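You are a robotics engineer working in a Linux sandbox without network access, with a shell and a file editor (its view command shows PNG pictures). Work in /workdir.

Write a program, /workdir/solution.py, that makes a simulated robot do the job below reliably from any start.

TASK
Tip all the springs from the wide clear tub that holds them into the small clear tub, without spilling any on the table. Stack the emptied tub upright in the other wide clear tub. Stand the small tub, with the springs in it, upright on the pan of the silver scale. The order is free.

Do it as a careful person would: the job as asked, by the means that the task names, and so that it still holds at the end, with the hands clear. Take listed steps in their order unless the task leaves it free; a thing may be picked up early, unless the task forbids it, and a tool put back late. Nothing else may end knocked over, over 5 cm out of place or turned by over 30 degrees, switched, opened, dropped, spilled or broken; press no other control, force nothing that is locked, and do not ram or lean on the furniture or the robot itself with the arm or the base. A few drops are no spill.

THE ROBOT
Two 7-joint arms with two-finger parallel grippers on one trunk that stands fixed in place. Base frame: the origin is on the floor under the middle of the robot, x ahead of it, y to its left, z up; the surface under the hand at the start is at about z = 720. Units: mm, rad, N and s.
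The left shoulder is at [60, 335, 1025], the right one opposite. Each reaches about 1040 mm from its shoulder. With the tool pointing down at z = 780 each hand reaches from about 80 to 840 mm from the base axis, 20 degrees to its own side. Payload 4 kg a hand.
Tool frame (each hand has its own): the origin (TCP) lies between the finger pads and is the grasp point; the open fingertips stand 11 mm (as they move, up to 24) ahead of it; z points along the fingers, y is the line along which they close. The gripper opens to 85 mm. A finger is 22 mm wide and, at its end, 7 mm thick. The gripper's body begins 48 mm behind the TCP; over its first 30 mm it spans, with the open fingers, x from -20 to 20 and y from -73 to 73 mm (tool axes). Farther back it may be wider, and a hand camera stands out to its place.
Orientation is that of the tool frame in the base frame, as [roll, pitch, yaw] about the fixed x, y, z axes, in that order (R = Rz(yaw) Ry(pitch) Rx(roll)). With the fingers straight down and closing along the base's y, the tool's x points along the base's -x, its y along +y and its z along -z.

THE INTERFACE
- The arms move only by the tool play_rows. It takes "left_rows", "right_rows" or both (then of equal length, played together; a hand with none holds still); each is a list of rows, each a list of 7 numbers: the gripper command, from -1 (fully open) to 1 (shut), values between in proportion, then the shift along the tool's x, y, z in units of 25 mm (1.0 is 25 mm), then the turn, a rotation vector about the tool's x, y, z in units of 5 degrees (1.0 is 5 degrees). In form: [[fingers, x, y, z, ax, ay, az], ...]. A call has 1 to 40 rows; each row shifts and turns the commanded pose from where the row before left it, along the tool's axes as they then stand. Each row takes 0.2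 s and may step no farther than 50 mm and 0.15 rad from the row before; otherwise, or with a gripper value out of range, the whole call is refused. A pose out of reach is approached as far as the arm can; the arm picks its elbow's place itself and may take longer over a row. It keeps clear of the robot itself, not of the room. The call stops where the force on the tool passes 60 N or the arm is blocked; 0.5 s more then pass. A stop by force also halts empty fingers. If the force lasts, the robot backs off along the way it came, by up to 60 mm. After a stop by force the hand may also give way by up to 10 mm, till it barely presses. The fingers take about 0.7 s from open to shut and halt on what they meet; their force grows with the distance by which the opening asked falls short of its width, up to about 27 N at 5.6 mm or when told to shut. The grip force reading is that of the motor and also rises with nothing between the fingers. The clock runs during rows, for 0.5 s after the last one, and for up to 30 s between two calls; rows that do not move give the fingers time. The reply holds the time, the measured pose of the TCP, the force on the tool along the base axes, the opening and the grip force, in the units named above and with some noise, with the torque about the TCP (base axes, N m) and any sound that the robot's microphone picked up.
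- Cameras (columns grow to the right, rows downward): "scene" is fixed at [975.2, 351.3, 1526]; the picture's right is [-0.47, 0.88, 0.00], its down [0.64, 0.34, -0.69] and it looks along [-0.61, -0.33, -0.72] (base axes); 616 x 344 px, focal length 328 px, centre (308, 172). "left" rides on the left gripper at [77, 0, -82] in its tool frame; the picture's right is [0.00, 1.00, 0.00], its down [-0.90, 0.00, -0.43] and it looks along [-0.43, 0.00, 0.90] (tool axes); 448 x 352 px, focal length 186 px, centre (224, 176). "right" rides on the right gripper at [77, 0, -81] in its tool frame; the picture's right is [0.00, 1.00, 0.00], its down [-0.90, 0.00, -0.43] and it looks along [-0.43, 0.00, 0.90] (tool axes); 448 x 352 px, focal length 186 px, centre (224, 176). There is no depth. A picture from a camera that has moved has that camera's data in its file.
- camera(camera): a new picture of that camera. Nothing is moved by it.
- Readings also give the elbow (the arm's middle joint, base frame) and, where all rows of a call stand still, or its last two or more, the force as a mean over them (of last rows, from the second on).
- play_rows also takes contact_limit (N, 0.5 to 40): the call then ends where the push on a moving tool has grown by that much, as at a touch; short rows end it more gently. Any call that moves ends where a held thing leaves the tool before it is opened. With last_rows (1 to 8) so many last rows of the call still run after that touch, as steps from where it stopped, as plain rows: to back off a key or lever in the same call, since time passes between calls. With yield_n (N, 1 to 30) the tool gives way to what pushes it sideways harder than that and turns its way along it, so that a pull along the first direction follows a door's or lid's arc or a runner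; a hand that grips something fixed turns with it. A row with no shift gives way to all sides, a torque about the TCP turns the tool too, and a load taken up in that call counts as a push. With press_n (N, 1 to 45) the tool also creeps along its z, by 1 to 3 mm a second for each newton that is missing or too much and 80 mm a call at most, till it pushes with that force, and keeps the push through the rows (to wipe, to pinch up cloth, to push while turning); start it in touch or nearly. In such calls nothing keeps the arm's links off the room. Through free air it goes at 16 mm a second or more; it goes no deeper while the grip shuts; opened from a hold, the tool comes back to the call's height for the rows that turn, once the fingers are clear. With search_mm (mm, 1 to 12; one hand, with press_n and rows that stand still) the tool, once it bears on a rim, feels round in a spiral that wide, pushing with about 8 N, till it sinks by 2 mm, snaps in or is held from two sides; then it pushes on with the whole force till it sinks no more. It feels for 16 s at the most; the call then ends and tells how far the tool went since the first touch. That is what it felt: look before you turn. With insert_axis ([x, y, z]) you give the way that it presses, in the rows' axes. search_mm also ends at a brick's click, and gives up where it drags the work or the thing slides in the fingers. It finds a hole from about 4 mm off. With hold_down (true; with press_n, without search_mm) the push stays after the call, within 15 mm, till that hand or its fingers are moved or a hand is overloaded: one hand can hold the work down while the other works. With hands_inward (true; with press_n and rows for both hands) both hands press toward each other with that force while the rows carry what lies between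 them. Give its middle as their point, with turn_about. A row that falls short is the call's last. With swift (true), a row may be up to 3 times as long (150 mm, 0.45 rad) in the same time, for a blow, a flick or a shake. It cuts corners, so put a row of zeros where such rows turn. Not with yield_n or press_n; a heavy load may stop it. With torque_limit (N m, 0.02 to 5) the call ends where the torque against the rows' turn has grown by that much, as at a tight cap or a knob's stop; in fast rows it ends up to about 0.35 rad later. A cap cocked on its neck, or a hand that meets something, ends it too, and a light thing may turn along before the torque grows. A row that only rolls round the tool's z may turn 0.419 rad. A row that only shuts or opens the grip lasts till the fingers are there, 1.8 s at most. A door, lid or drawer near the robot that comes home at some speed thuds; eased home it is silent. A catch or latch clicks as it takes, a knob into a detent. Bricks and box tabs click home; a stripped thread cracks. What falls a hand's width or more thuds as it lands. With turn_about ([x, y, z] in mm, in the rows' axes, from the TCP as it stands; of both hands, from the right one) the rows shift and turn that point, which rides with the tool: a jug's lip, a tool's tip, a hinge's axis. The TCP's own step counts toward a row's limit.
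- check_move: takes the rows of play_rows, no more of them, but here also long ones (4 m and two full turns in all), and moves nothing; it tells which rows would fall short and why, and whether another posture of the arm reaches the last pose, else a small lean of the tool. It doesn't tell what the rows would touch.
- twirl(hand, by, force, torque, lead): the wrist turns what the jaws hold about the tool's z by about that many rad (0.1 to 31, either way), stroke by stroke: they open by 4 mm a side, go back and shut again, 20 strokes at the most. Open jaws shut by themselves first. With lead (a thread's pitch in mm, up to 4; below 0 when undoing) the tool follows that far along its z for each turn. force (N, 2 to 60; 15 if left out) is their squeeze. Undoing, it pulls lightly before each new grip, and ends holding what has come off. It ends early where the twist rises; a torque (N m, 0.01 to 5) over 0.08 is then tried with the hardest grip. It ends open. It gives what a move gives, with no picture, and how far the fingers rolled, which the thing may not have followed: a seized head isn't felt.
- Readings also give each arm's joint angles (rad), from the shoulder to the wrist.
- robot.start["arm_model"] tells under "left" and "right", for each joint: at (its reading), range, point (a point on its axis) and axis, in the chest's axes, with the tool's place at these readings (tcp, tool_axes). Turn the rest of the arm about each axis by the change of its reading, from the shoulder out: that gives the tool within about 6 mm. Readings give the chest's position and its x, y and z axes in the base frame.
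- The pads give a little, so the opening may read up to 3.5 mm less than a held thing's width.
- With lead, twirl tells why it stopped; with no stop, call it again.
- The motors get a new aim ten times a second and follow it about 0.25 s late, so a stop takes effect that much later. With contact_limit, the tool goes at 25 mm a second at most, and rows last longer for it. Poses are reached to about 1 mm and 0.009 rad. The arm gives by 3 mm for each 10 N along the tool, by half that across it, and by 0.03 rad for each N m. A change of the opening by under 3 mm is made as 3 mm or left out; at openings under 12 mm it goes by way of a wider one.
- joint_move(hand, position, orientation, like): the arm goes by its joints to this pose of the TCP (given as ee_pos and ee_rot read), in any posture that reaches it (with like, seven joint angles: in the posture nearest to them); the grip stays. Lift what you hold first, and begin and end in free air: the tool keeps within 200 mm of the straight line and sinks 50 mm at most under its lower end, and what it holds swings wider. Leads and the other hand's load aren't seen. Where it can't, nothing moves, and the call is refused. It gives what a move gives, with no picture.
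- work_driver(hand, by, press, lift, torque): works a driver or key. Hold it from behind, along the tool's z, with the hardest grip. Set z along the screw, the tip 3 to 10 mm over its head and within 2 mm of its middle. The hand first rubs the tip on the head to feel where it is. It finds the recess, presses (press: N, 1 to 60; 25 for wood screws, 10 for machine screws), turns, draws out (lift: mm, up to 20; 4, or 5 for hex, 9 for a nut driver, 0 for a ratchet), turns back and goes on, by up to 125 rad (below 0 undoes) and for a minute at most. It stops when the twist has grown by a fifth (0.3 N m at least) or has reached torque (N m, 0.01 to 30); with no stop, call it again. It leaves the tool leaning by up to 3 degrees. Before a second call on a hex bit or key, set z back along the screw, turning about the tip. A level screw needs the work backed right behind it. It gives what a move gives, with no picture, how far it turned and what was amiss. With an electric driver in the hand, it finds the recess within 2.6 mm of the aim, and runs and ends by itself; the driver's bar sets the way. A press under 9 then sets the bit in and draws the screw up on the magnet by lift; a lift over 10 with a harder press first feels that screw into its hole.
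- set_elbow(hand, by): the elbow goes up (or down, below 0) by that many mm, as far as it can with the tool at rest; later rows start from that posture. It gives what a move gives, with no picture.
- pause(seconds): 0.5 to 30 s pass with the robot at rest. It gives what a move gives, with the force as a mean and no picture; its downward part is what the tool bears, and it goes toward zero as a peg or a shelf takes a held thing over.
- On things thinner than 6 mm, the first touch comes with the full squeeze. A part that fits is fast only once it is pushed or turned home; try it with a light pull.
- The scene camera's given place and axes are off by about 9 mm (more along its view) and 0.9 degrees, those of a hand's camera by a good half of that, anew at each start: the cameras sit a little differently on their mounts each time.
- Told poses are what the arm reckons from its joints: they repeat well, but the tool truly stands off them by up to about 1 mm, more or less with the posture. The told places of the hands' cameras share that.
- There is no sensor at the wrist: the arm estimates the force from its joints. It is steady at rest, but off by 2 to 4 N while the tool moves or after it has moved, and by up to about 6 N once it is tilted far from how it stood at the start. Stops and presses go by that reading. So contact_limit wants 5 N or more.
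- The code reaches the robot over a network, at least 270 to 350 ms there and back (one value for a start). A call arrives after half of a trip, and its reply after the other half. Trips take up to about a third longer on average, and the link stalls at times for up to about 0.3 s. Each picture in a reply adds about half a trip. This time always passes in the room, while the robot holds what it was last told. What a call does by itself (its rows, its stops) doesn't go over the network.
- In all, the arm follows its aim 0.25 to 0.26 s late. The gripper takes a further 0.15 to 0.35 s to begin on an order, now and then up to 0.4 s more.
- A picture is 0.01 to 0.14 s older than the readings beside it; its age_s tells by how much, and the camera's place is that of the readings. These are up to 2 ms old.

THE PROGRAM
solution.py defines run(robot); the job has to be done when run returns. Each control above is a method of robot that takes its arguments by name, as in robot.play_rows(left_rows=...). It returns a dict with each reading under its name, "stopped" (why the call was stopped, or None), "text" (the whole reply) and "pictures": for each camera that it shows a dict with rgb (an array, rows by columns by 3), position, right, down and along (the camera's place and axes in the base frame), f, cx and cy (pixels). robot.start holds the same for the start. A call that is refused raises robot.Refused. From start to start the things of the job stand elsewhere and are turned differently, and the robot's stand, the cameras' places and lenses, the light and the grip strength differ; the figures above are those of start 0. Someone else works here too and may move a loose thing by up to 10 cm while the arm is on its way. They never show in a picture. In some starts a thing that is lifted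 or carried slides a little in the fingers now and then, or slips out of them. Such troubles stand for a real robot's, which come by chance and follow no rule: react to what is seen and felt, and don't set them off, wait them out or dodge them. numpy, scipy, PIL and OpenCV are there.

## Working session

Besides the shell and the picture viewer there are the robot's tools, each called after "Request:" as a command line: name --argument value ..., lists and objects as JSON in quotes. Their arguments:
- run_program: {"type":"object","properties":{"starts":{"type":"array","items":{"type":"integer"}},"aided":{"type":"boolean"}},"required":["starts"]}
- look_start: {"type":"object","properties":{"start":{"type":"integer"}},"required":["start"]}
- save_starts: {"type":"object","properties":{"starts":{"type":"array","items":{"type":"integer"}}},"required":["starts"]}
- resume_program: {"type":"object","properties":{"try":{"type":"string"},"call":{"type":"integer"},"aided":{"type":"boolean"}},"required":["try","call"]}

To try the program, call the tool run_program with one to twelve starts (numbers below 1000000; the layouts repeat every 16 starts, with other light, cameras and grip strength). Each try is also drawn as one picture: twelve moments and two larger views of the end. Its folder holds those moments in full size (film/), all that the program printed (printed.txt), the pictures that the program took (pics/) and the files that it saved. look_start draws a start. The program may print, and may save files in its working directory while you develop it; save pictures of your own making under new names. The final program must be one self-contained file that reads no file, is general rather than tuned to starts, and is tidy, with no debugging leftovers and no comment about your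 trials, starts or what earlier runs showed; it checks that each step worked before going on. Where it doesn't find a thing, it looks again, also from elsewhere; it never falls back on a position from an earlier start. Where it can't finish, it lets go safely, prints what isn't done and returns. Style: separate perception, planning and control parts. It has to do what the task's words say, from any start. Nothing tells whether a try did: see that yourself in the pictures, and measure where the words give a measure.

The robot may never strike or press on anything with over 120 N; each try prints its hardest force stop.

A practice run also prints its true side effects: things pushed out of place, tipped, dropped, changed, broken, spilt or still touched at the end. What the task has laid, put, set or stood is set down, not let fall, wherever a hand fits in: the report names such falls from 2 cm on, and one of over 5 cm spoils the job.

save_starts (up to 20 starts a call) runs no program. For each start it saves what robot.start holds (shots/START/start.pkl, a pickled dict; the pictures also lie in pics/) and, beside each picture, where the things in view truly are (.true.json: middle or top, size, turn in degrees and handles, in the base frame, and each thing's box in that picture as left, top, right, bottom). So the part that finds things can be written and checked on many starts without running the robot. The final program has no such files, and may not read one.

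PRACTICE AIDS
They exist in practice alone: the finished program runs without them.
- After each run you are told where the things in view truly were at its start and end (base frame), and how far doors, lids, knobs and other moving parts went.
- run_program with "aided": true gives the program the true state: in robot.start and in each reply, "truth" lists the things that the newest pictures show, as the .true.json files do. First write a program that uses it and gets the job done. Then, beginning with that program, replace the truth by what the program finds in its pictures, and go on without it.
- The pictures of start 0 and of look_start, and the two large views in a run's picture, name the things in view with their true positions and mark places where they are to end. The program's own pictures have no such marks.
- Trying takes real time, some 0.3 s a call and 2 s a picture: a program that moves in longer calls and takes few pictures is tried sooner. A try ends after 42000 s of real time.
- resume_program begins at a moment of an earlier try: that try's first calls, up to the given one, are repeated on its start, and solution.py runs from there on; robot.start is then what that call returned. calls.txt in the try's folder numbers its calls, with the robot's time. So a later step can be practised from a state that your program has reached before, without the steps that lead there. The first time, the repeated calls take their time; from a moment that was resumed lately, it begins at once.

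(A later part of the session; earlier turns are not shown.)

View /tmp/z.png

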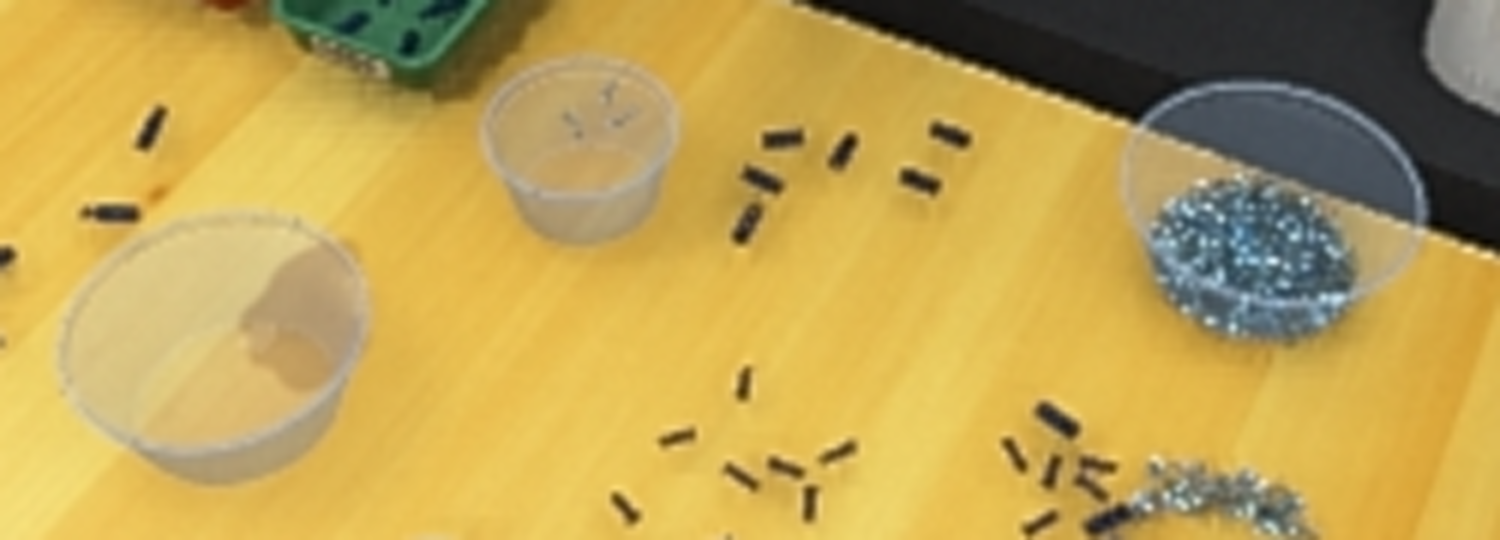

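View /tmp/m.png

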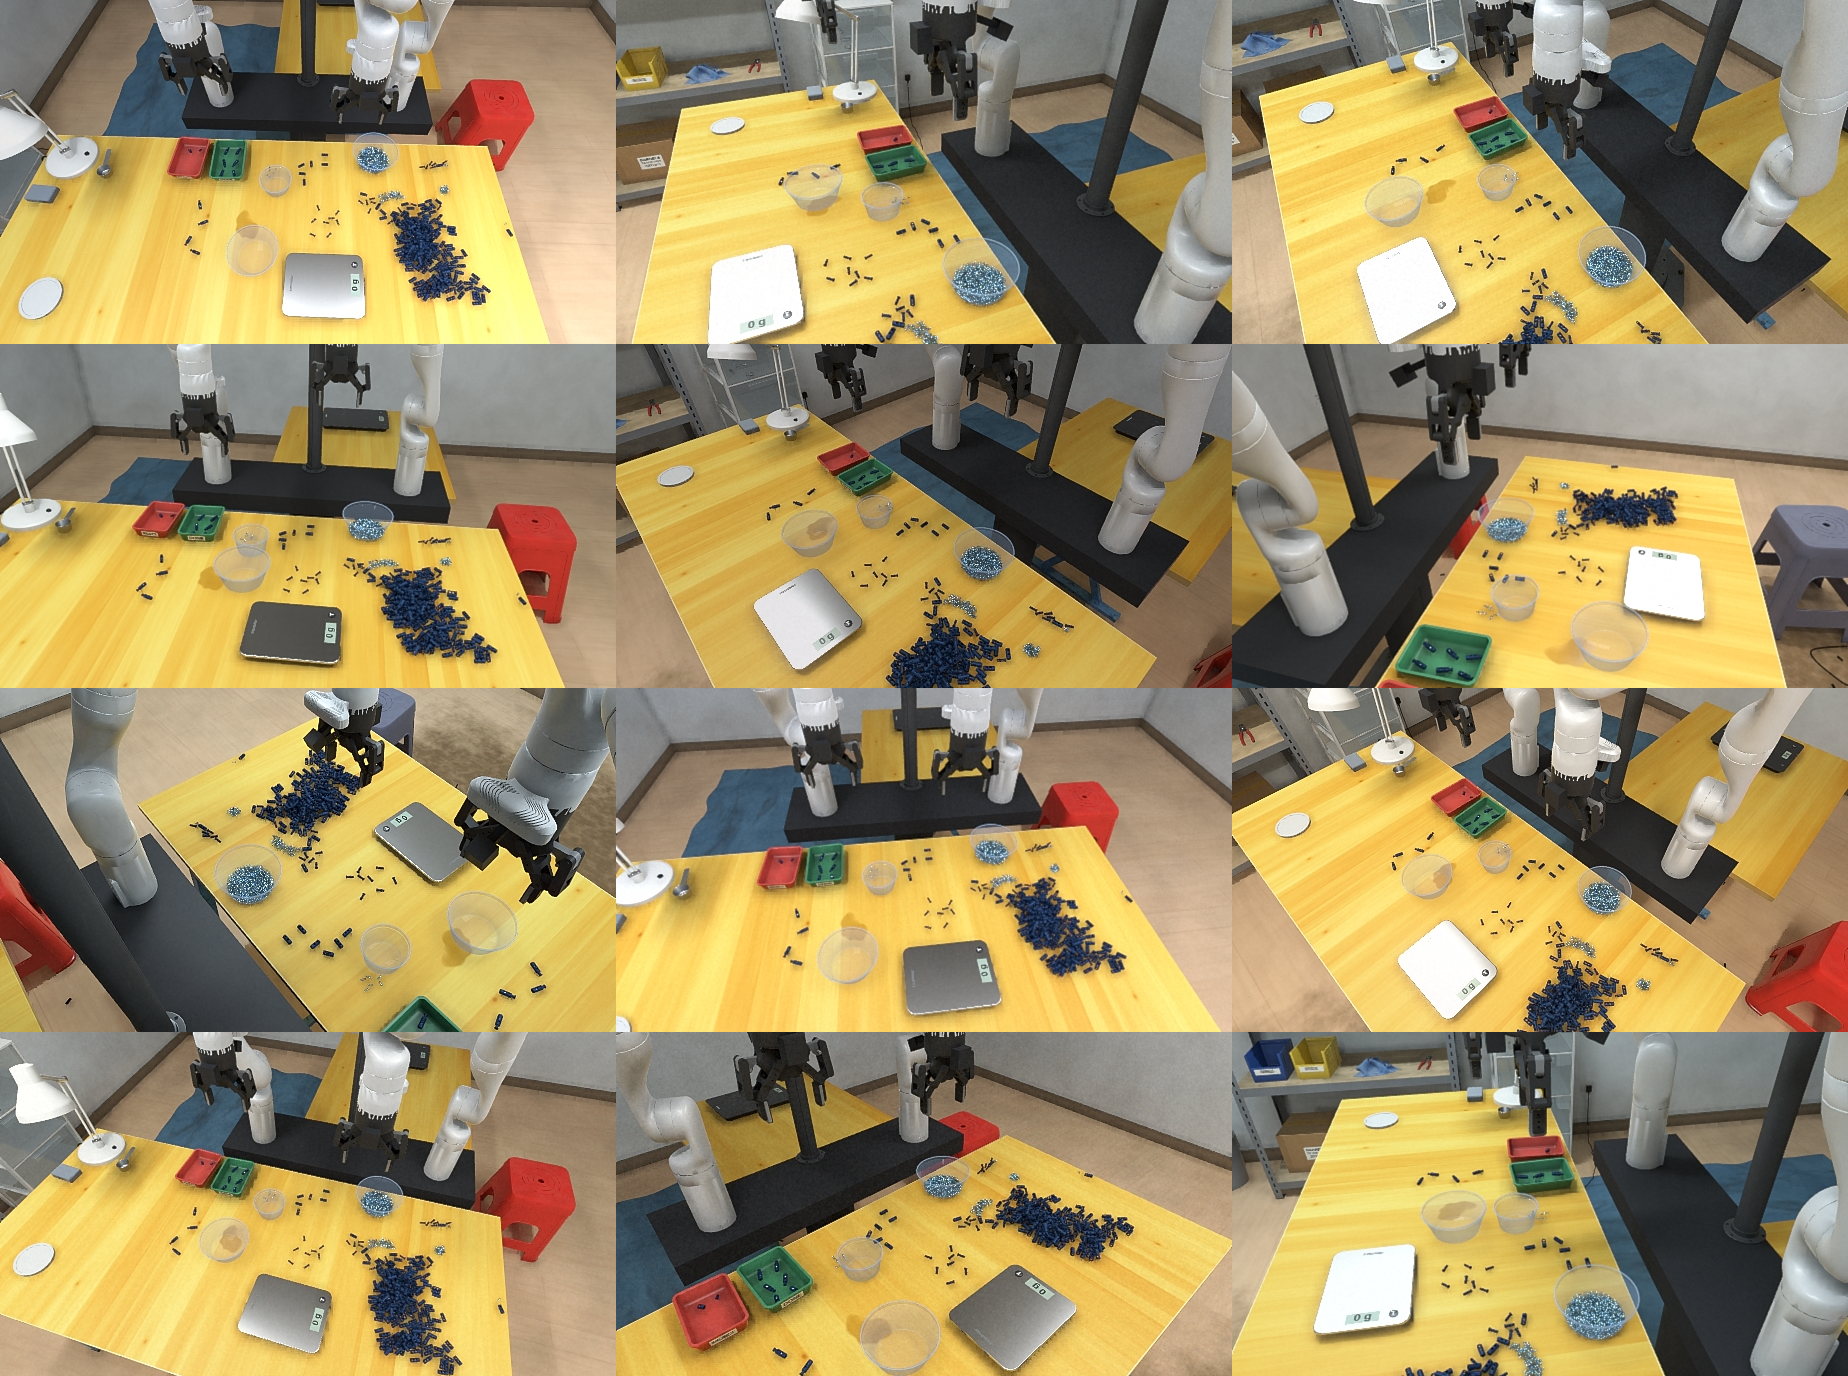

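```bash
mkdir -p /workdir/dev; cd /workdir; cat > dev/base.py <<'E'
import numpy as np, pickle
from scipy.spatial.transform import Rotation as Rot
UP=np.array([0,0,1.])
def unit(v): v=np.asarray(v,float); return v/np.linalg.norm(v)
def heading(a): return np.array([np.cos(a),np.sin(a),0.])
def rotv(v): return Rot.from_rotvec(v).as_matrix()
DOWN=np.diag([-1.,1,-1])
class Arm:
    def __init__(s,robot,side):
        s.robot,s.side=robot,side; s.grip=-1. if robot.start[side+'_opening']>20 else 1.; s.take(robot.start)
    def take(s,r):
        s.r=r; s.p=np.array(r[s.side+'_ee_pos'],float); s.R=Rot.from_euler('xyz',r[s.side+'_ee_rot']).as_matrix()
    def rows(s,poses,step=30,turn=0.12):
        p,R=s.p,s.R; out=[]
        for p1,R1 in poses:
            p1=np.asarray(p1,float)
            w=Rot.from_matrix(R.T@R1).as_rotvec(); n=int(max(1,np.ceil(max(np.linalg.norm(p1-p)/step,np.linalg.norm(w)/turn))))
            for k in range(n):
                Rk=R@rotv(w*k/n)
                out.append([s.grip,*(Rk.T@(p1-p)/n/25),*(np.degrees(w/n)/5)])
            p,R=p1,R1
        return [[float(x) for x in r] for r in out]
    def play(s,rows,**k):
        for i in range(0,len(rows),40):
            r=s.robot.play_rows(**{s.side+'_rows':rows[i:i+40]},**k); s.take(r)
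            s.say()
            if r['stopped']: break
        return r
    def say(s):
        r=s.r; g=lambda k:r[s.side+'_'+k]
        print('t',r['time'],g('ee_pos'),g('ee_rot'),'F',g('contact_force'),'M',g('moment'),'o',g('opening'),g('grip_force'),'q',g('joint angles'),r['stopped'],list(r['pictures']))
    def go(s,poses,step=30,turn=0.12,**k):
        r=s.play(s.rows(poses,step,turn),**k)
        print('   err',np.round(s.p-poses[-1][0],1),np.round(np.degrees(Rot.from_matrix(s.R@poses[-1][1].T).as_rotvec()),2))
        return r
    def fingers(s,mm):
        s.grip=1-2*mm/85.
        return s.play([[s.grip,0,0,0,0,0,0]]*2)
def truth(r):
    return {t['name']:t for t in r['truth']}
def wall_pose(foot,u,sign,r,h,slope,depth):
    z=-np.cos(slope)*UP-np.sin(slope)*u
    y=sign*(np.cos(slope)*u-np.sin(slope)*UP)
    R=np.column_stack([np.cross(y,z),y,z])
    return foot+r*u+h*UP+z*(depth-24),R
E
cat dev/base.py - > solution.py <<'E'
def run(robot):
    print(type(robot.start['truth']), [t['name'] for t in robot.start['truth']])
    T=truth(robot.start)
    foot=lambda n:np.array([*T[n]['centre'][:2],720.])
    A,B,C=foot('clear spring tub'),foot('small packing tub'),foot('empty clear tub')
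    L,R=Arm(robot,'left'),Arm(robot,'right')
    r=L.go([([380,520,1150],DOWN)]); print(r['text'])
    shots=[]
    def snap(c='right'):
        r=robot.camera(camera=c); shots.append(r); return r
    for F in (C,B):
        R.go([(F+[-60,0,130],DOWN)]); snap()
        R.go([(F+[-110,0,90],rotv([0,-0.35,0])@DOWN)]); r=snap()
        R.go([(F+[-60,0,160],DOWN)])
    print(r['text'])
    R.go([(A+[-50,0,130],DOWN)]); snap()
    u=heading(-np.pi/2)
    p,Q=wall_pose(A,u,-1,70,62,np.radians(18),20)
    R.grip=1-2*40/85
    print(robot.check_move(right_rows=R.rows([(p-Q[:,2]*60,Q)]))['text'])
    R.go([(p-Q[:,2]*60,Q)]); snap()
    R.go([(p,Q)],step=10); snap()
    R.fingers(0); r=snap(); print(truth(r)['clear spring tub'])
    print(robot.pause(seconds=1)['text'])
    R.go([(p+UP*30,Q)],step=6); r=snap(); print(truth(r)['clear spring tub'])
    print(robot.pause(seconds=1)['text'])
    snap('scene'); snap('left')
    pickle.dump(shots,open('shots.pkl','wb'))
E
```

```text
(no output)
```

Request:
run_program --starts '[1]' --aided true

```text
start 1: the program ran to its end; ended at 38 s after 26 calls; force stops 0; side effects: spring tub is still touched; picture: runs/002_start1/film.png
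truly, at the start (base frame, mm): clear spring tub middle [320.0, 210.0, 751.0], turned -179.0 degrees; small packing tub middle [430.0, -87.0, 748.0], turned -180.0 degrees; empty clear tub middle [636.0, -139.0, 751.0], turned -172.0 degrees; small scale pan top [740.0, 52.0, 738.0], turned 180.0 degrees; cord lock barrel middle [451.0, 197.0, 725.0], turned 165.0 degrees; cord lock barrel middle [494.0, 239.0, 725.0], turned -123.0 degrees; cord lock barrel middle [513.0, 254.0, 725.0], turned -46.0 degrees; cord lock barrel middle [340.0, 70.0, 725.0], turned -180.0 degrees; cord lock barrel middle [533.0, 253.0, 725.0], turned 14.0 degrees; cord lock barrel middle [552.0, 326.0, 750.0], turned 127.0 degrees; cord lock barrel middle [545.0, 287.0, 731.0], turned 115.0 degrees; cord lock barrel middle [515.0, 294.0, 725.0], turned -26.0 degrees; cord lock barrel middle [525.0, 286.0, 725.0], turned -37.0 degrees; cord lock barrel middle [524.0, 325.0, 735.0], turned 101.0 degrees; cord lock barrel middle [300.0, 70.0, 725.0], turned -180.0 degrees; cord lock barrel middle [571.0, 329.0, 752.0], turned -160.0 degrees
truly, at the end (base frame, mm): clear spring tub middle [320.0, 212.0, 785.0], turned -180.0 degrees; small packing tub middle [430.0, -87.0, 748.0], turned -180.0 degrees; empty clear tub middle [636.0, -139.0, 751.0], turned -172.0 degrees; small scale pan top [740.0, 52.0, 738.0], turned 180.0 degrees; cord lock barrel middle [340.0, 70.0, 725.0], turned -180.0 degrees; cord lock barrel middle [300.0, 70.0, 725.0], turned -180.0 degrees; cord lock barrel middle [339.0, 24.0, 725.0], turned 93.0 degrees; cord lock barrel middle [451.0, 197.0, 725.0], turned 165.0 degrees; cord lock barrel middle [347.0, -10.0, 725.0], turned -145.0 degrees; cord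 lock barrel middle [380.0, -6.0, 725.0], turned -5.0 degrees; cord lock barrel middle [413.0, 2.0, 725.0], turned -85.0 degrees; cord lock barrel middle [494.0, 239.0, 725.0], turned -123.0 degrees; cord lock barrel middle [513.0, 254.0, 725.0], turned -46.0 degrees; cord lock barrel middle [533.0, 253.0, 725.0], turned 14.0 degrees; cord lock plunger middle [548.0, 37.0, 723.0], turned -136.0 degrees; cord lock barrel middle [482.0, 326.0, 725.0], turned 17.0 degrees
truly, parts that move: cord lock button slides from 0 (shut) to 5 (open) mm: -0 at the start, -0 to -0 on the way, -0 at the end
74, 1.813, 0.888, 0.658, 1.429] None []
   err [-0.2  0.1  0.4] [0.02 0.11 0.09]
t 27.6 [320.4, 139.2, 786.4] [2.829, -0.002, -3.14] F [-0.8, 0.3, 0.7] M [-0.05, -0.08, 0.04] o 40.0 0.0 q [0.443, 0.925, -0.843, 1.796, 0.993, 0.552, 1.344] None []
   err [0.4 0.4 0.6] [-0.09  0.11  0.09]
t 30.0 [320.7, 138.7, 785.9] [2.829, -0.002, -3.14] F [-1.1, 0.6, 0.2] M [-0.12, -0.14, 0.0] o 6.4 35.2 q [0.445, 0.925, -0.841, 1.796, 0.993, 0.553, 1.344] None []
{'name': 'clear spring tub', 'centre': [320.0, 212.0, 755.0], 'size': [146.0, 146.0, 62.0], 'yaw': -179.0, 'tilt': 3, 'foot_top_z': [720.0, 791.0]}
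time: 32.4
left_ee_pos: [379.9, 520.3, 1150.2]
left_ee_rot: [-3.141, 0.0, 3.141]
left_contact_force: [-1.6, 1.7, -0.4]
left_mean force: [-1.59, 1.71, -0.45]
left_moment: [-0.24, -0.21, 0.08]
left_opening: 85.2
left_grip_force: 0.1
left_joint angles: [-1.44, 0.567, -1.656, 1.346, 0.583, 1.806, 3.061]
left_elbow: [76.1, 549.9, 1383.0]
right_ee_pos: [320.7, 138.7, 785.9]
right_ee_rot: [2.829, -0.002, -3.14]
right_contact_force: [-1.3, 0.6, 0.4]
right_mean force: [-1.08, 0.5, 0.37]
right_moment: [-0.12, -0.17, -0.02]
right_opening: 6.4
right_grip_force: 35.1
right_joint angles: [0.443, 0.925, -0.841, 1.796, 0.993, 0.553, 1.344]
right_elbow: [363.9, -194.0, 1281.9]
chest position: [0.1, -0.1, 1024.6]
chest axes: [[1.0, 0.0, 0.0], [0.0, 1.0, 0.0], [0.0, 0.0, 1.0]]
t 34.4 [319.8, 138.9, 815.7] [2.827, 0.005, 3.135] F [0.0, -0.2, -0.4] M [0.01, -0.03, -0.05] o 6.4 34.4 q [0.421, 0.878, -0.894, 1.789, 0.941, 0.607, 1.368] None []
   err [-0.2  0.1 -0.1] [ 0.02 -0.29 -0.38]
{'name': 'clear spring tub', 'centre': [320.0, 212.0, 786.0], 'size': [146.0, 146.0, 62.0], 'yaw': -180.0, 'tilt': 4, 'foot_top_z': [750.0, 821.0]}
time: 36.8
left_ee_pos: [379.9, 520.2, 1150.2]
left_ee_rot: [-3.141, 0.0, 3.141]
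left_contact_force: [-1.6, 1.7, -0.5]
left_mean force: [-1.64, 1.67, -0.48]
left_moment: [-0.23, -0.21, 0.07]
left_opening: 85.2
left_grip_force: 0.0
left_joint angles: [-1.44, 0.567, -1.656, 1.346, 0.583, 1.806, 3.061]
left_elbow: [76.1, 549.9, 1383.0]
right_ee_pos: [319.8, 138.9, 815.6]
right_ee_rot: [2.827, 0.005, 3.135]
right_contact_force: [-0.2, -0.1, -0.8]
right_mean force: [-0.09, -0.15, -0.55]
right_moment: [0.02, -0.06, -0.06]
right_opening: 6.4
right_grip_force: 34.7
right_joint angles: [0.421, 0.878, -0.894, 1.789, 0.942, 0.607, 1.368]
right_elbow: [356.1, -206.0, 1298.0]
chest position: [0.1, -0.1, 1024.6]
chest axes: [[1.0, 0.0, 0.0], [0.0, 1.0, 0.0], [0.0, 0.0, 1.0]]
```

```bash
cd /workdir; ls runs/002_start1 runs/002_start1/pics; head -c 5000 runs/002_start1/printed.txt | grep -v "^left_\|^right_\|^chest"; cat runs/002_start1/calls.txt | cut -c1-150
cat > dev/mont.py <<'E'
import sys,cv2,numpy as np
# usage: mont.py out cols scale files...
out,cols,sc=sys.argv[1],int(sys.argv[2]),float(sys.argv[3])
ims=[cv2.imread(f) for f in sys.argv[4:]]
h=max(i.shape[0] for i in ims); w=max(i.shape[1] for i in ims)
ims=[cv2.resize(cv2.copyMakeBorder(i,0,h-i.shape[0],0,w-i.shape[1],0),None,fx=sc,fy=sc,interpolation=cv2.INTER_CUBIC if sc>=1 else cv2.INTER_AREA) for i in ims]
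for i,f in zip(ims,sys.argv[4:]): cv2.putText(i,f.replace('runs/','').replace('pics/','')[-32:],(2,12),0,0.4,(0,0,255),1)
while len(ims)%cols: ims.append(ims[0]*0)
cv2.imwrite(out,np.vstack([np.hstack(ims[i:i+cols]) for i in range(0,len(ims),cols)]))
E
python3 dev/mont.py /tmp/m.png 3 1.4 runs/002_start1/pics/*right.png
```

```text
runs/002_start1:
calls.txt
film
film.png
pics
printed.txt
shots.pkl
solution.py

runs/002_start1/pics:
000_left.json
000_left.png
000_right.json
000_right.png
000_scene.json
000_scene.png
004_right.json
004_right.png
006_right.json
006_right.png
010_right.json
010_right.png
012_right.json
012_right.png
016_right.json
016_right.png
019_right.json
019_right.png
022_right.json
022_right.png
024_right.json
024_right.png
028_right.json
028_right.png
030_scene.json
030_scene.png
031_left.json
031_left.png
<class 'list'> ['clear spring tub', 'small packing tub', 'empty clear tub', 'small scale pan', 'cord lock barrel', 'cord lock barrel', 'cord lock barrel', 'cord lock barrel', 'cord lock barrel', 'cord lock barrel', 'cord lock barrel', 'cord lock barrel', 'cord lock barrel', 'cord lock barrel', 'cord lock barrel', 'cord lock barrel']
t 3.5 [379.9, 520.4, 1150.2] [-3.14, 0.0, 3.141] F [-0.4, 1.5, -0.2] M [-0.29, 0.04, 0.06] o 85.2 0.1 q [-1.442, 0.569, -1.658, 1.346, 0.583, 1.806, 3.061] None []
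   err [-0.1  0.4  0.2] [-0.09  0.   -0.03]
time: 3.5
left joints allow a turn about the tool's z of: [0.175, -6.283]
t 7.0 [576.4, -139.5, 849.9] [3.14, 0.0, -3.142] F [-0.3, -0.9, 0.6] M [0.07, -0.14, -0.02] o 85.2 0.2 q [-0.138, 1.002, -1.03, 1.375, 0.867, 1.243, 2.185] None []
   err [ 0.4 -0.5 -0.1] [ 0.09 -0.   -0.02]
t 9.1 [526.4, -139.0, 810.4] [-3.138, 0.352, 3.142] F [0.8, 0.1, 1.8] M [0.01, 0.1, -0.05] o 85.2 0.1 q [0.014, 0.75, -0.705, 1.955, 1.292, 0.654, 1.532] None []
   err [0.4 0.  0.4] [-0.19 -0.11 -0.05]
t 11.5 [575.4, -139.3, 879.3] [-3.141, 0.002, 3.141] F [0.5, 1.4, 1.8] M [-0.18, -0.01, -0.12] o 85.2 0.0 q [-0.131, 0.949, -1.021, 1.346, 0.81, 1.281, 2.222] None []
   err [-0.6 -0.3 -0.7] [-0.03 -0.11 -0.03]
t 14.0 [369.8, -86.7, 851.2] [3.141, 0.006, -3.141] F [1.3, -0.5, 1.2] M [0.14, 0.18, 0.01] o 85.2 0.1 q [-0.009, 0.726, -1.033, 1.948, 0.792, 0.935, 1.716] None []
   err [-0.2  0.3  1.2] [ 0.03 -0.34  0.03]
t 16.4 [320.1, -87.7, 809.8] [3.138, 0.344, -3.14] F [0.7, 0.3, -0.5] M [-0.03, 0.11, 0.05] o 85.2 0.0 q [0.613, 0.531, -0.503, 2.346, 1.37, 0.552, 0.829] None []
   err [ 0.1 -0.7 -0.2] [0.19 0.34 0.16]
t 19.0 [369.4, -85.8, 881.1] [3.14, -0.004, 3.138] F [0.7, -0.7, -0.3] M [0.15, 0.18, -0.16] o 85.2 0.0 q [-0.044, 0.686, -1.087, 1.904, 0.719, 1.011, 1.77] None []
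   err [-0.6  1.2  1.1] [ 0.09  0.23 -0.21]
taken
t 22.1 [269.6, 209.4, 847.3] [-3.137, 0.004, -3.14] F [-0.3, -0.8, 0.5] M [0.2, -0.11, -0.05] o 85.2 0.1 q [0.803, 0.991, -0.874, 1.251, 0.754, 1.23, 1.456] None []
   err [-0.4 -0.6 -2.7] [-0.26 -0.23  0.09]
every row is in reach
t 24.7 [319.8, 120.3, 843.3] [2.827, -0.002, -3.14] F [0.1, 0.1, -0.8] M [0.1, 0.14, -0.06] o 40.0 0.1 q [0.339, 0.834, -0.974, 1.813, 0.888, 0.658, 1.429] None []
   err [-0.2  0.1  0.4] [0.02 0.11 0.09]
t 27.6 [320.4, 139.2, 786.4] [2.829, -0.002, -3.14] F [-0.8, 0.3, 0.7] M [-0.05, -0.08, 0.04] o 40.0 0.0 q [0.443, 0.925, -0.843, 1.796, 0.993, 0.552, 1.344] None []
   err [0.4 0.4 0.6] [-0.09  0.11  0.09]
t 30.0 [320.7, 138.7, 785.9] [2.829, -0.002, -3.14] F [-1.1, 0.6, 0.2] M [-0.12, -0.14, 0.0] o 6.4 35.2 q [0.445, 0.925, -0.841, 1.796, 0.993, 0.553, 1.344] None []
{'name': 'clear spring tub', 'centre': [320.0, 212.0, 755.0], 'size': [146.0, 146.0, 62.0], 'yaw': -179.0, 'tilt': 3, 'foot_top_z': [720.0, 791.0]}
time: 32.4
t 34.4 [319.8, 138.9, 815.7] [2.827, 0.005, 3.135] F [0.0, -0.2, -0.4] M [0.01, -0.03, -0.05] o 6.4 34.4 q [0.421, 0.878, -0.894, 1.789, 0.941, 0.607, 1.368] None []
   err [-0.2  0.1 -0.1] [ 0.02 -0.29 -0.38]
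{'name': 'clear spring tub', 'centre': [320.0, 212.0, 786.0], 'size': [146.0, 146.0, 62.0], 'yaw': -180.0, 'tilt': 4, 'foot_top_z': [750.0, 821.0]}
time: 36.8
1 3.5 s play_rows
2 7.0 s play_rows
3 7.3 s camera
4 9.1 s play_rows
5 9.5 s camera
6 11.5 s play_rows
7 14.0 s play_rows
8 14.4 s camera
9 16.4 s play_rows
10 16.8 s camera
11 19.0 s play_rows
12 22.1 s play_rows
13 22.4 s camera
14 22.9 s check_move
15 24.7 s play_rows
16 25.1 s camera
17 27.6 s play_rows
18 28.0 s camera
19 30.0 s play_rows
20 30.4 s camera
21 32.4 s pause
22 34.4 s play_rows
23 34.8 s camera
24 36.8 s pause
25 37.3 s camera
26 37.9 s camera
```

View /tmp/m.png

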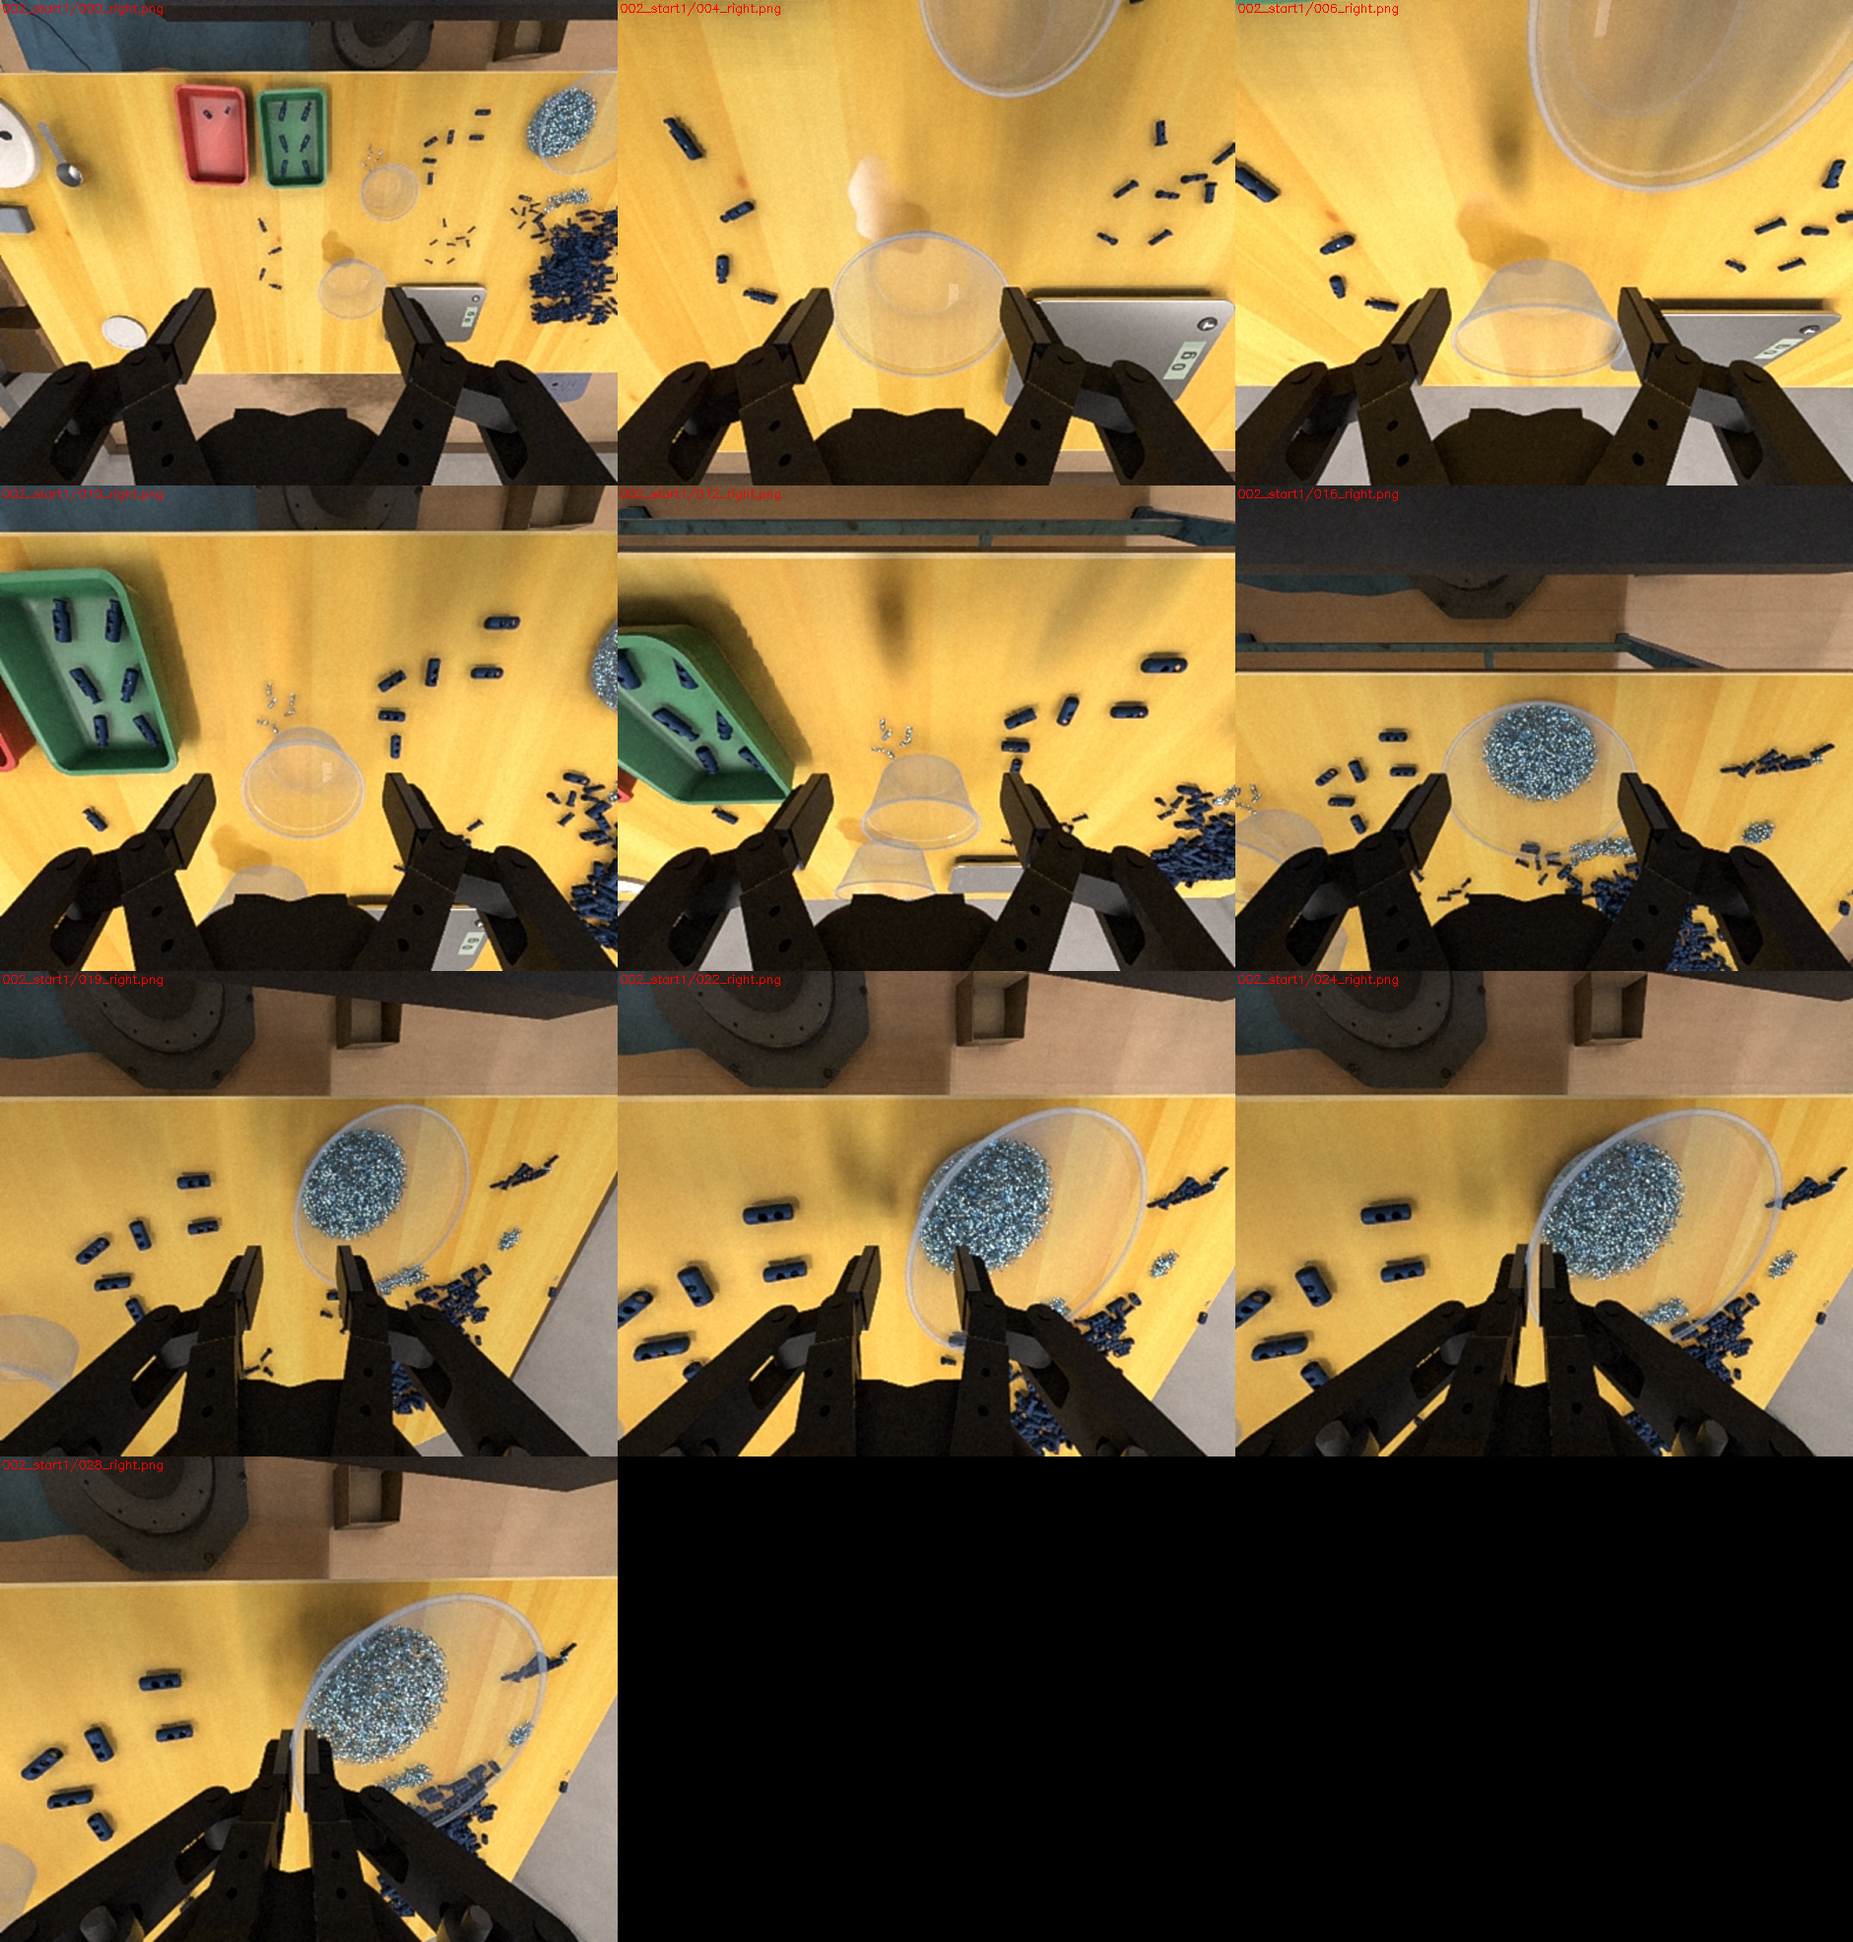

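```bash
cd /workdir; cat dev/base.py - > solution.py <<'E'
def run(robot):
    L,R=Arm(robot,'left'),Arm(robot,'right')
    shots=[]
    def snap(c='right'):
        r=robot.camera(camera=c); shots.append(r); return r
    B=np.array([430,-87,720.])
    u0=heading(-np.pi/2)
    # tub frame: x = towards grip, z = axis, origin = rim centre
    F=rotv([np.radians(4),0,0])@np.column_stack([u0,np.cross(UP,u0),UP])
    c=np.array([320,212,786.])+31*F[:,2]
    pt,Rt=F.T@(R.p-c),F.T@R.R
    u=heading(-np.pi/4)
    def pose(th,lip):
        G=np.column_stack([u,np.cross(UP,u),UP])@rotv([0,-np.radians(th),0])
        c=lip+73*G[:,0]
        return c+G@pt,G@Rt
    def lip(th):
        h=min(62,34/np.tan(np.radians(min(22+th,90))))
        return B+UP*(56+8+h)+15*u
    R.go([(R.p+UP*50,R.R),pose(0,lip(0))],step=15,turn=0.06)
    L.go([([560,150,1000],rotv([-0.5,0,0])@DOWN)])
    L.go([([620,250,1050],rotv([-0.5,0,0])@DOWN)])
    last=0
    for th in [30,50,60,70,75,80,85,90,95,100,105,110,120]:
        R.go([pose(t,lip(t)) for t in np.linspace(last,th,int((th-last)/(2 if th<60 else .5))+1)[1:]]); last=th
        r=snap(); T=truth(r); print(th,T.get('clear spring tub'),T.get('small packing tub'), [k for k in T if 'cord' not in k])
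    snap('scene'); snap('left')
    pickle.dump(shots,open('shots.pkl','wb'))
E
sed -i '/560,150,1000/d' solution.py
```

```text
(no output)
```

Request:
resume_program --try "002_start1" --call 24 --aided true

```text
start 1: the program ran to its end; ended at 102 s after 30 calls; force stops 0; side effects: spring tub is still touched; picture: runs/003_start1/film.png
truly, at the start (base frame, mm): clear spring tub middle [320.0, 210.0, 751.0], turned -179.0 degrees; small packing tub middle [430.0, -87.0, 748.0], turned -180.0 degrees; empty clear tub middle [636.0, -139.0, 751.0], turned -172.0 degrees; small scale pan top [740.0, 52.0, 738.0], turned 180.0 degrees; cord lock barrel middle [451.0, 197.0, 725.0], turned 165.0 degrees; cord lock barrel middle [494.0, 239.0, 725.0], turned -123.0 degrees; cord lock barrel middle [513.0, 254.0, 725.0], turned -46.0 degrees; cord lock barrel middle [340.0, 70.0, 725.0], turned -180.0 degrees; cord lock barrel middle [533.0, 253.0, 725.0], turned 14.0 degrees; cord lock barrel middle [552.0, 326.0, 750.0], turned 127.0 degrees; cord lock barrel middle [545.0, 287.0, 731.0], turned 115.0 degrees; cord lock barrel middle [515.0, 294.0, 725.0], turned -26.0 degrees; cord lock barrel middle [525.0, 286.0, 725.0], turned -37.0 degrees; cord lock barrel middle [524.0, 325.0, 735.0], turned 101.0 degrees; cord lock barrel middle [300.0, 70.0, 725.0], turned -180.0 degrees; cord lock barrel middle [571.0, 329.0, 752.0], turned -160.0 degrees
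truly, at the end (base frame, mm): clear spring tub middle [434.0, -91.0, 864.0], turned -135.0 degrees; small packing tub middle [430.0, -87.0, 748.0], turned -180.0 degrees; empty clear tub middle [636.0, -139.0, 751.0], turned -172.0 degrees; small scale pan top [740.0, 52.0, 738.0], turned 180.0 degrees; cord lock barrel middle [413.0, 2.0, 725.0], turned -85.0 degrees; green parts tray middle [345.0, -255.0, 737.0], turned -178.0 degrees; finished cord lock middle [388.0, -275.0, 729.0], turned 77.0 degrees; cord lock barrel middle [451.0, 197.0, 725.0], turned 165.0 degrees; cord lock plunger middle [479.0, 186.0, 723.0], turned -40.0 degrees; cord lock barrel middle [571.0, 329.0, 752.0], turned -160.0 degrees; cord lock barrel middle [591.0, 321.0, 748.0], turned -30.0 degrees; cord lock barrel middle [634.0, 322.0, 743.0], turned -4.0 degrees; cord lock barrel middle [610.0, 312.0, 740.0], turned -162.0 degrees; cord lock barrel middle [552.0, 326.0, 750.0], turned 127.0 degrees; cord lock barrel middle [621.0, 349.0, 749.0], turned -98.0 degrees; cord lock barrel middle [611.0, 340.0, 744.0], turned -166.0 degrees
truly, parts that move: cord lock button slides from 0 (shut) to 5 (open) mm: -0 at the start, -0 to -0 on the way, -0 at the end
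, 'empty clear tub', 'small scale pan', 'green parts tray']
t 87.4 [420.0, -77.3, 925.4] [-1.641, 0.0, -2.351] F [0.2, 0.1, 0.4] M [-0.05, -0.26, -0.07] o 6.4 35.6 q [1.204, 1.054, -0.115, 1.679, 1.143, 1.77, 1.899] None []
   err [-0.2  0.3  0.4] [-0.17  0.25 -0.07]
100 {'name': 'clear spring tub', 'centre': [453.0, -111.0, 861.0], 'size': [146.0, 146.0, 62.0], 'yaw': -135.0, 'tilt': 100, 'foot_top_z': [782.0, 939.0]} {'name': 'small packing tub', 'centre': [430.0, -87.0, 748.0], 'size': [98.0, 98.0, 56.0], 'yaw': -180.0, 'tilt': 0, 'foot_top_z': [720.0, 776.0]} ['clear spring tub', 'small packing tub', 'empty clear tub', 'small scale pan', 'green parts tray']
t 91.0 [411.8, -69.9, 921.2] [-1.55, 0.01, -2.348] F [-0.6, 0.5, 1.4] M [-0.04, -0.03, 0.15] o 6.4 34.9 q [1.29, 1.124, -0.017, 1.641, 1.108, 1.782, 1.89] None []
   err [ 0.2 -0.9 -0.8] [ 0.11 -0.33  0.07]
105 {'name': 'clear spring tub', 'centre': [450.0, -107.0, 861.0], 'size': [146.0, 146.0, 62.0], 'yaw': -135.0, 'tilt': 105, 'foot_top_z': [783.0, 940.0]} {'name': 'small packing tub', 'centre': [430.0, -87.0, 748.0], 'size': [98.0, 98.0, 56.0], 'yaw': -180.0, 'tilt': 0, 'foot_top_z': [720.0, 776.0]} ['clear spring tub', 'small packing tub', 'empty clear tub', 'small scale pan', 'green parts tray']
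t 94.4 [403.3, -61.0, 918.7] [-1.466, -0.002, -2.349] F [1.1, 0.4, 0.5] M [-0.14, -0.25, -0.03] o 6.4 35.2 q [1.361, 1.19, 0.068, 1.595, 1.075, 1.799, 1.92] None []
   err [ 0.1 -0.4  0.8] [-0.22  0.26 -0.  ]
110 {'name': 'clear spring tub', 'centre': [444.0, -102.0, 863.0], 'size': [146.0, 146.0, 62.0], 'yaw': -135.0, 'tilt': 110, 'foot_top_z': [783.0, 943.0]} {'name': 'small packing tub', 'centre': [430.0, -87.0, 748.0], 'size': [98.0, 98.0, 56.0], 'yaw': -180.0, 'tilt': 0, 'foot_top_z': [720.0, 776.0]} ['clear spring tub', 'small packing tub', 'empty clear tub', 'small scale pan', 'green parts tray']
t 100.0 [386.9, -44.0, 908.0] [-1.292, 0.005, -2.347] F [1.6, 1.6, 1.2] M [-0.02, -0.21, -0.24] o 6.4 34.6 q [1.531, 1.36, 0.311, 1.491, 0.96, 1.787, 1.998] None []
   err [-0.4  0.7  1.2] [ 0.14 -0.05  0.08]
120 {'name': 'clear spring tub', 'centre': [434.0, -91.0, 864.0], 'size': [146.0, 146.0, 62.0], 'yaw': -135.0, 'tilt': 120, 'foot_top_z': [785.0, 942.0]} {'name': 'small packing tub', 'centre': [430.0, -87.0, 748.0], 'size': [98.0, 98.0, 56.0], 'yaw': -180.0, 'tilt': 0, 'foot_top_z': [720.0, 776.0]} ['clear spring tub', 'small packing tub', 'empty clear tub', 'small scale pan', 'green parts tray']
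```

```bash
cd /workdir; ls runs/003_start1/pics/*.png | wc -l; python3 dev/mont.py /tmp/m.png 4 0.95 $(ls runs/003_start1/pics/*right.png | tail -12)
```

```text
15
```

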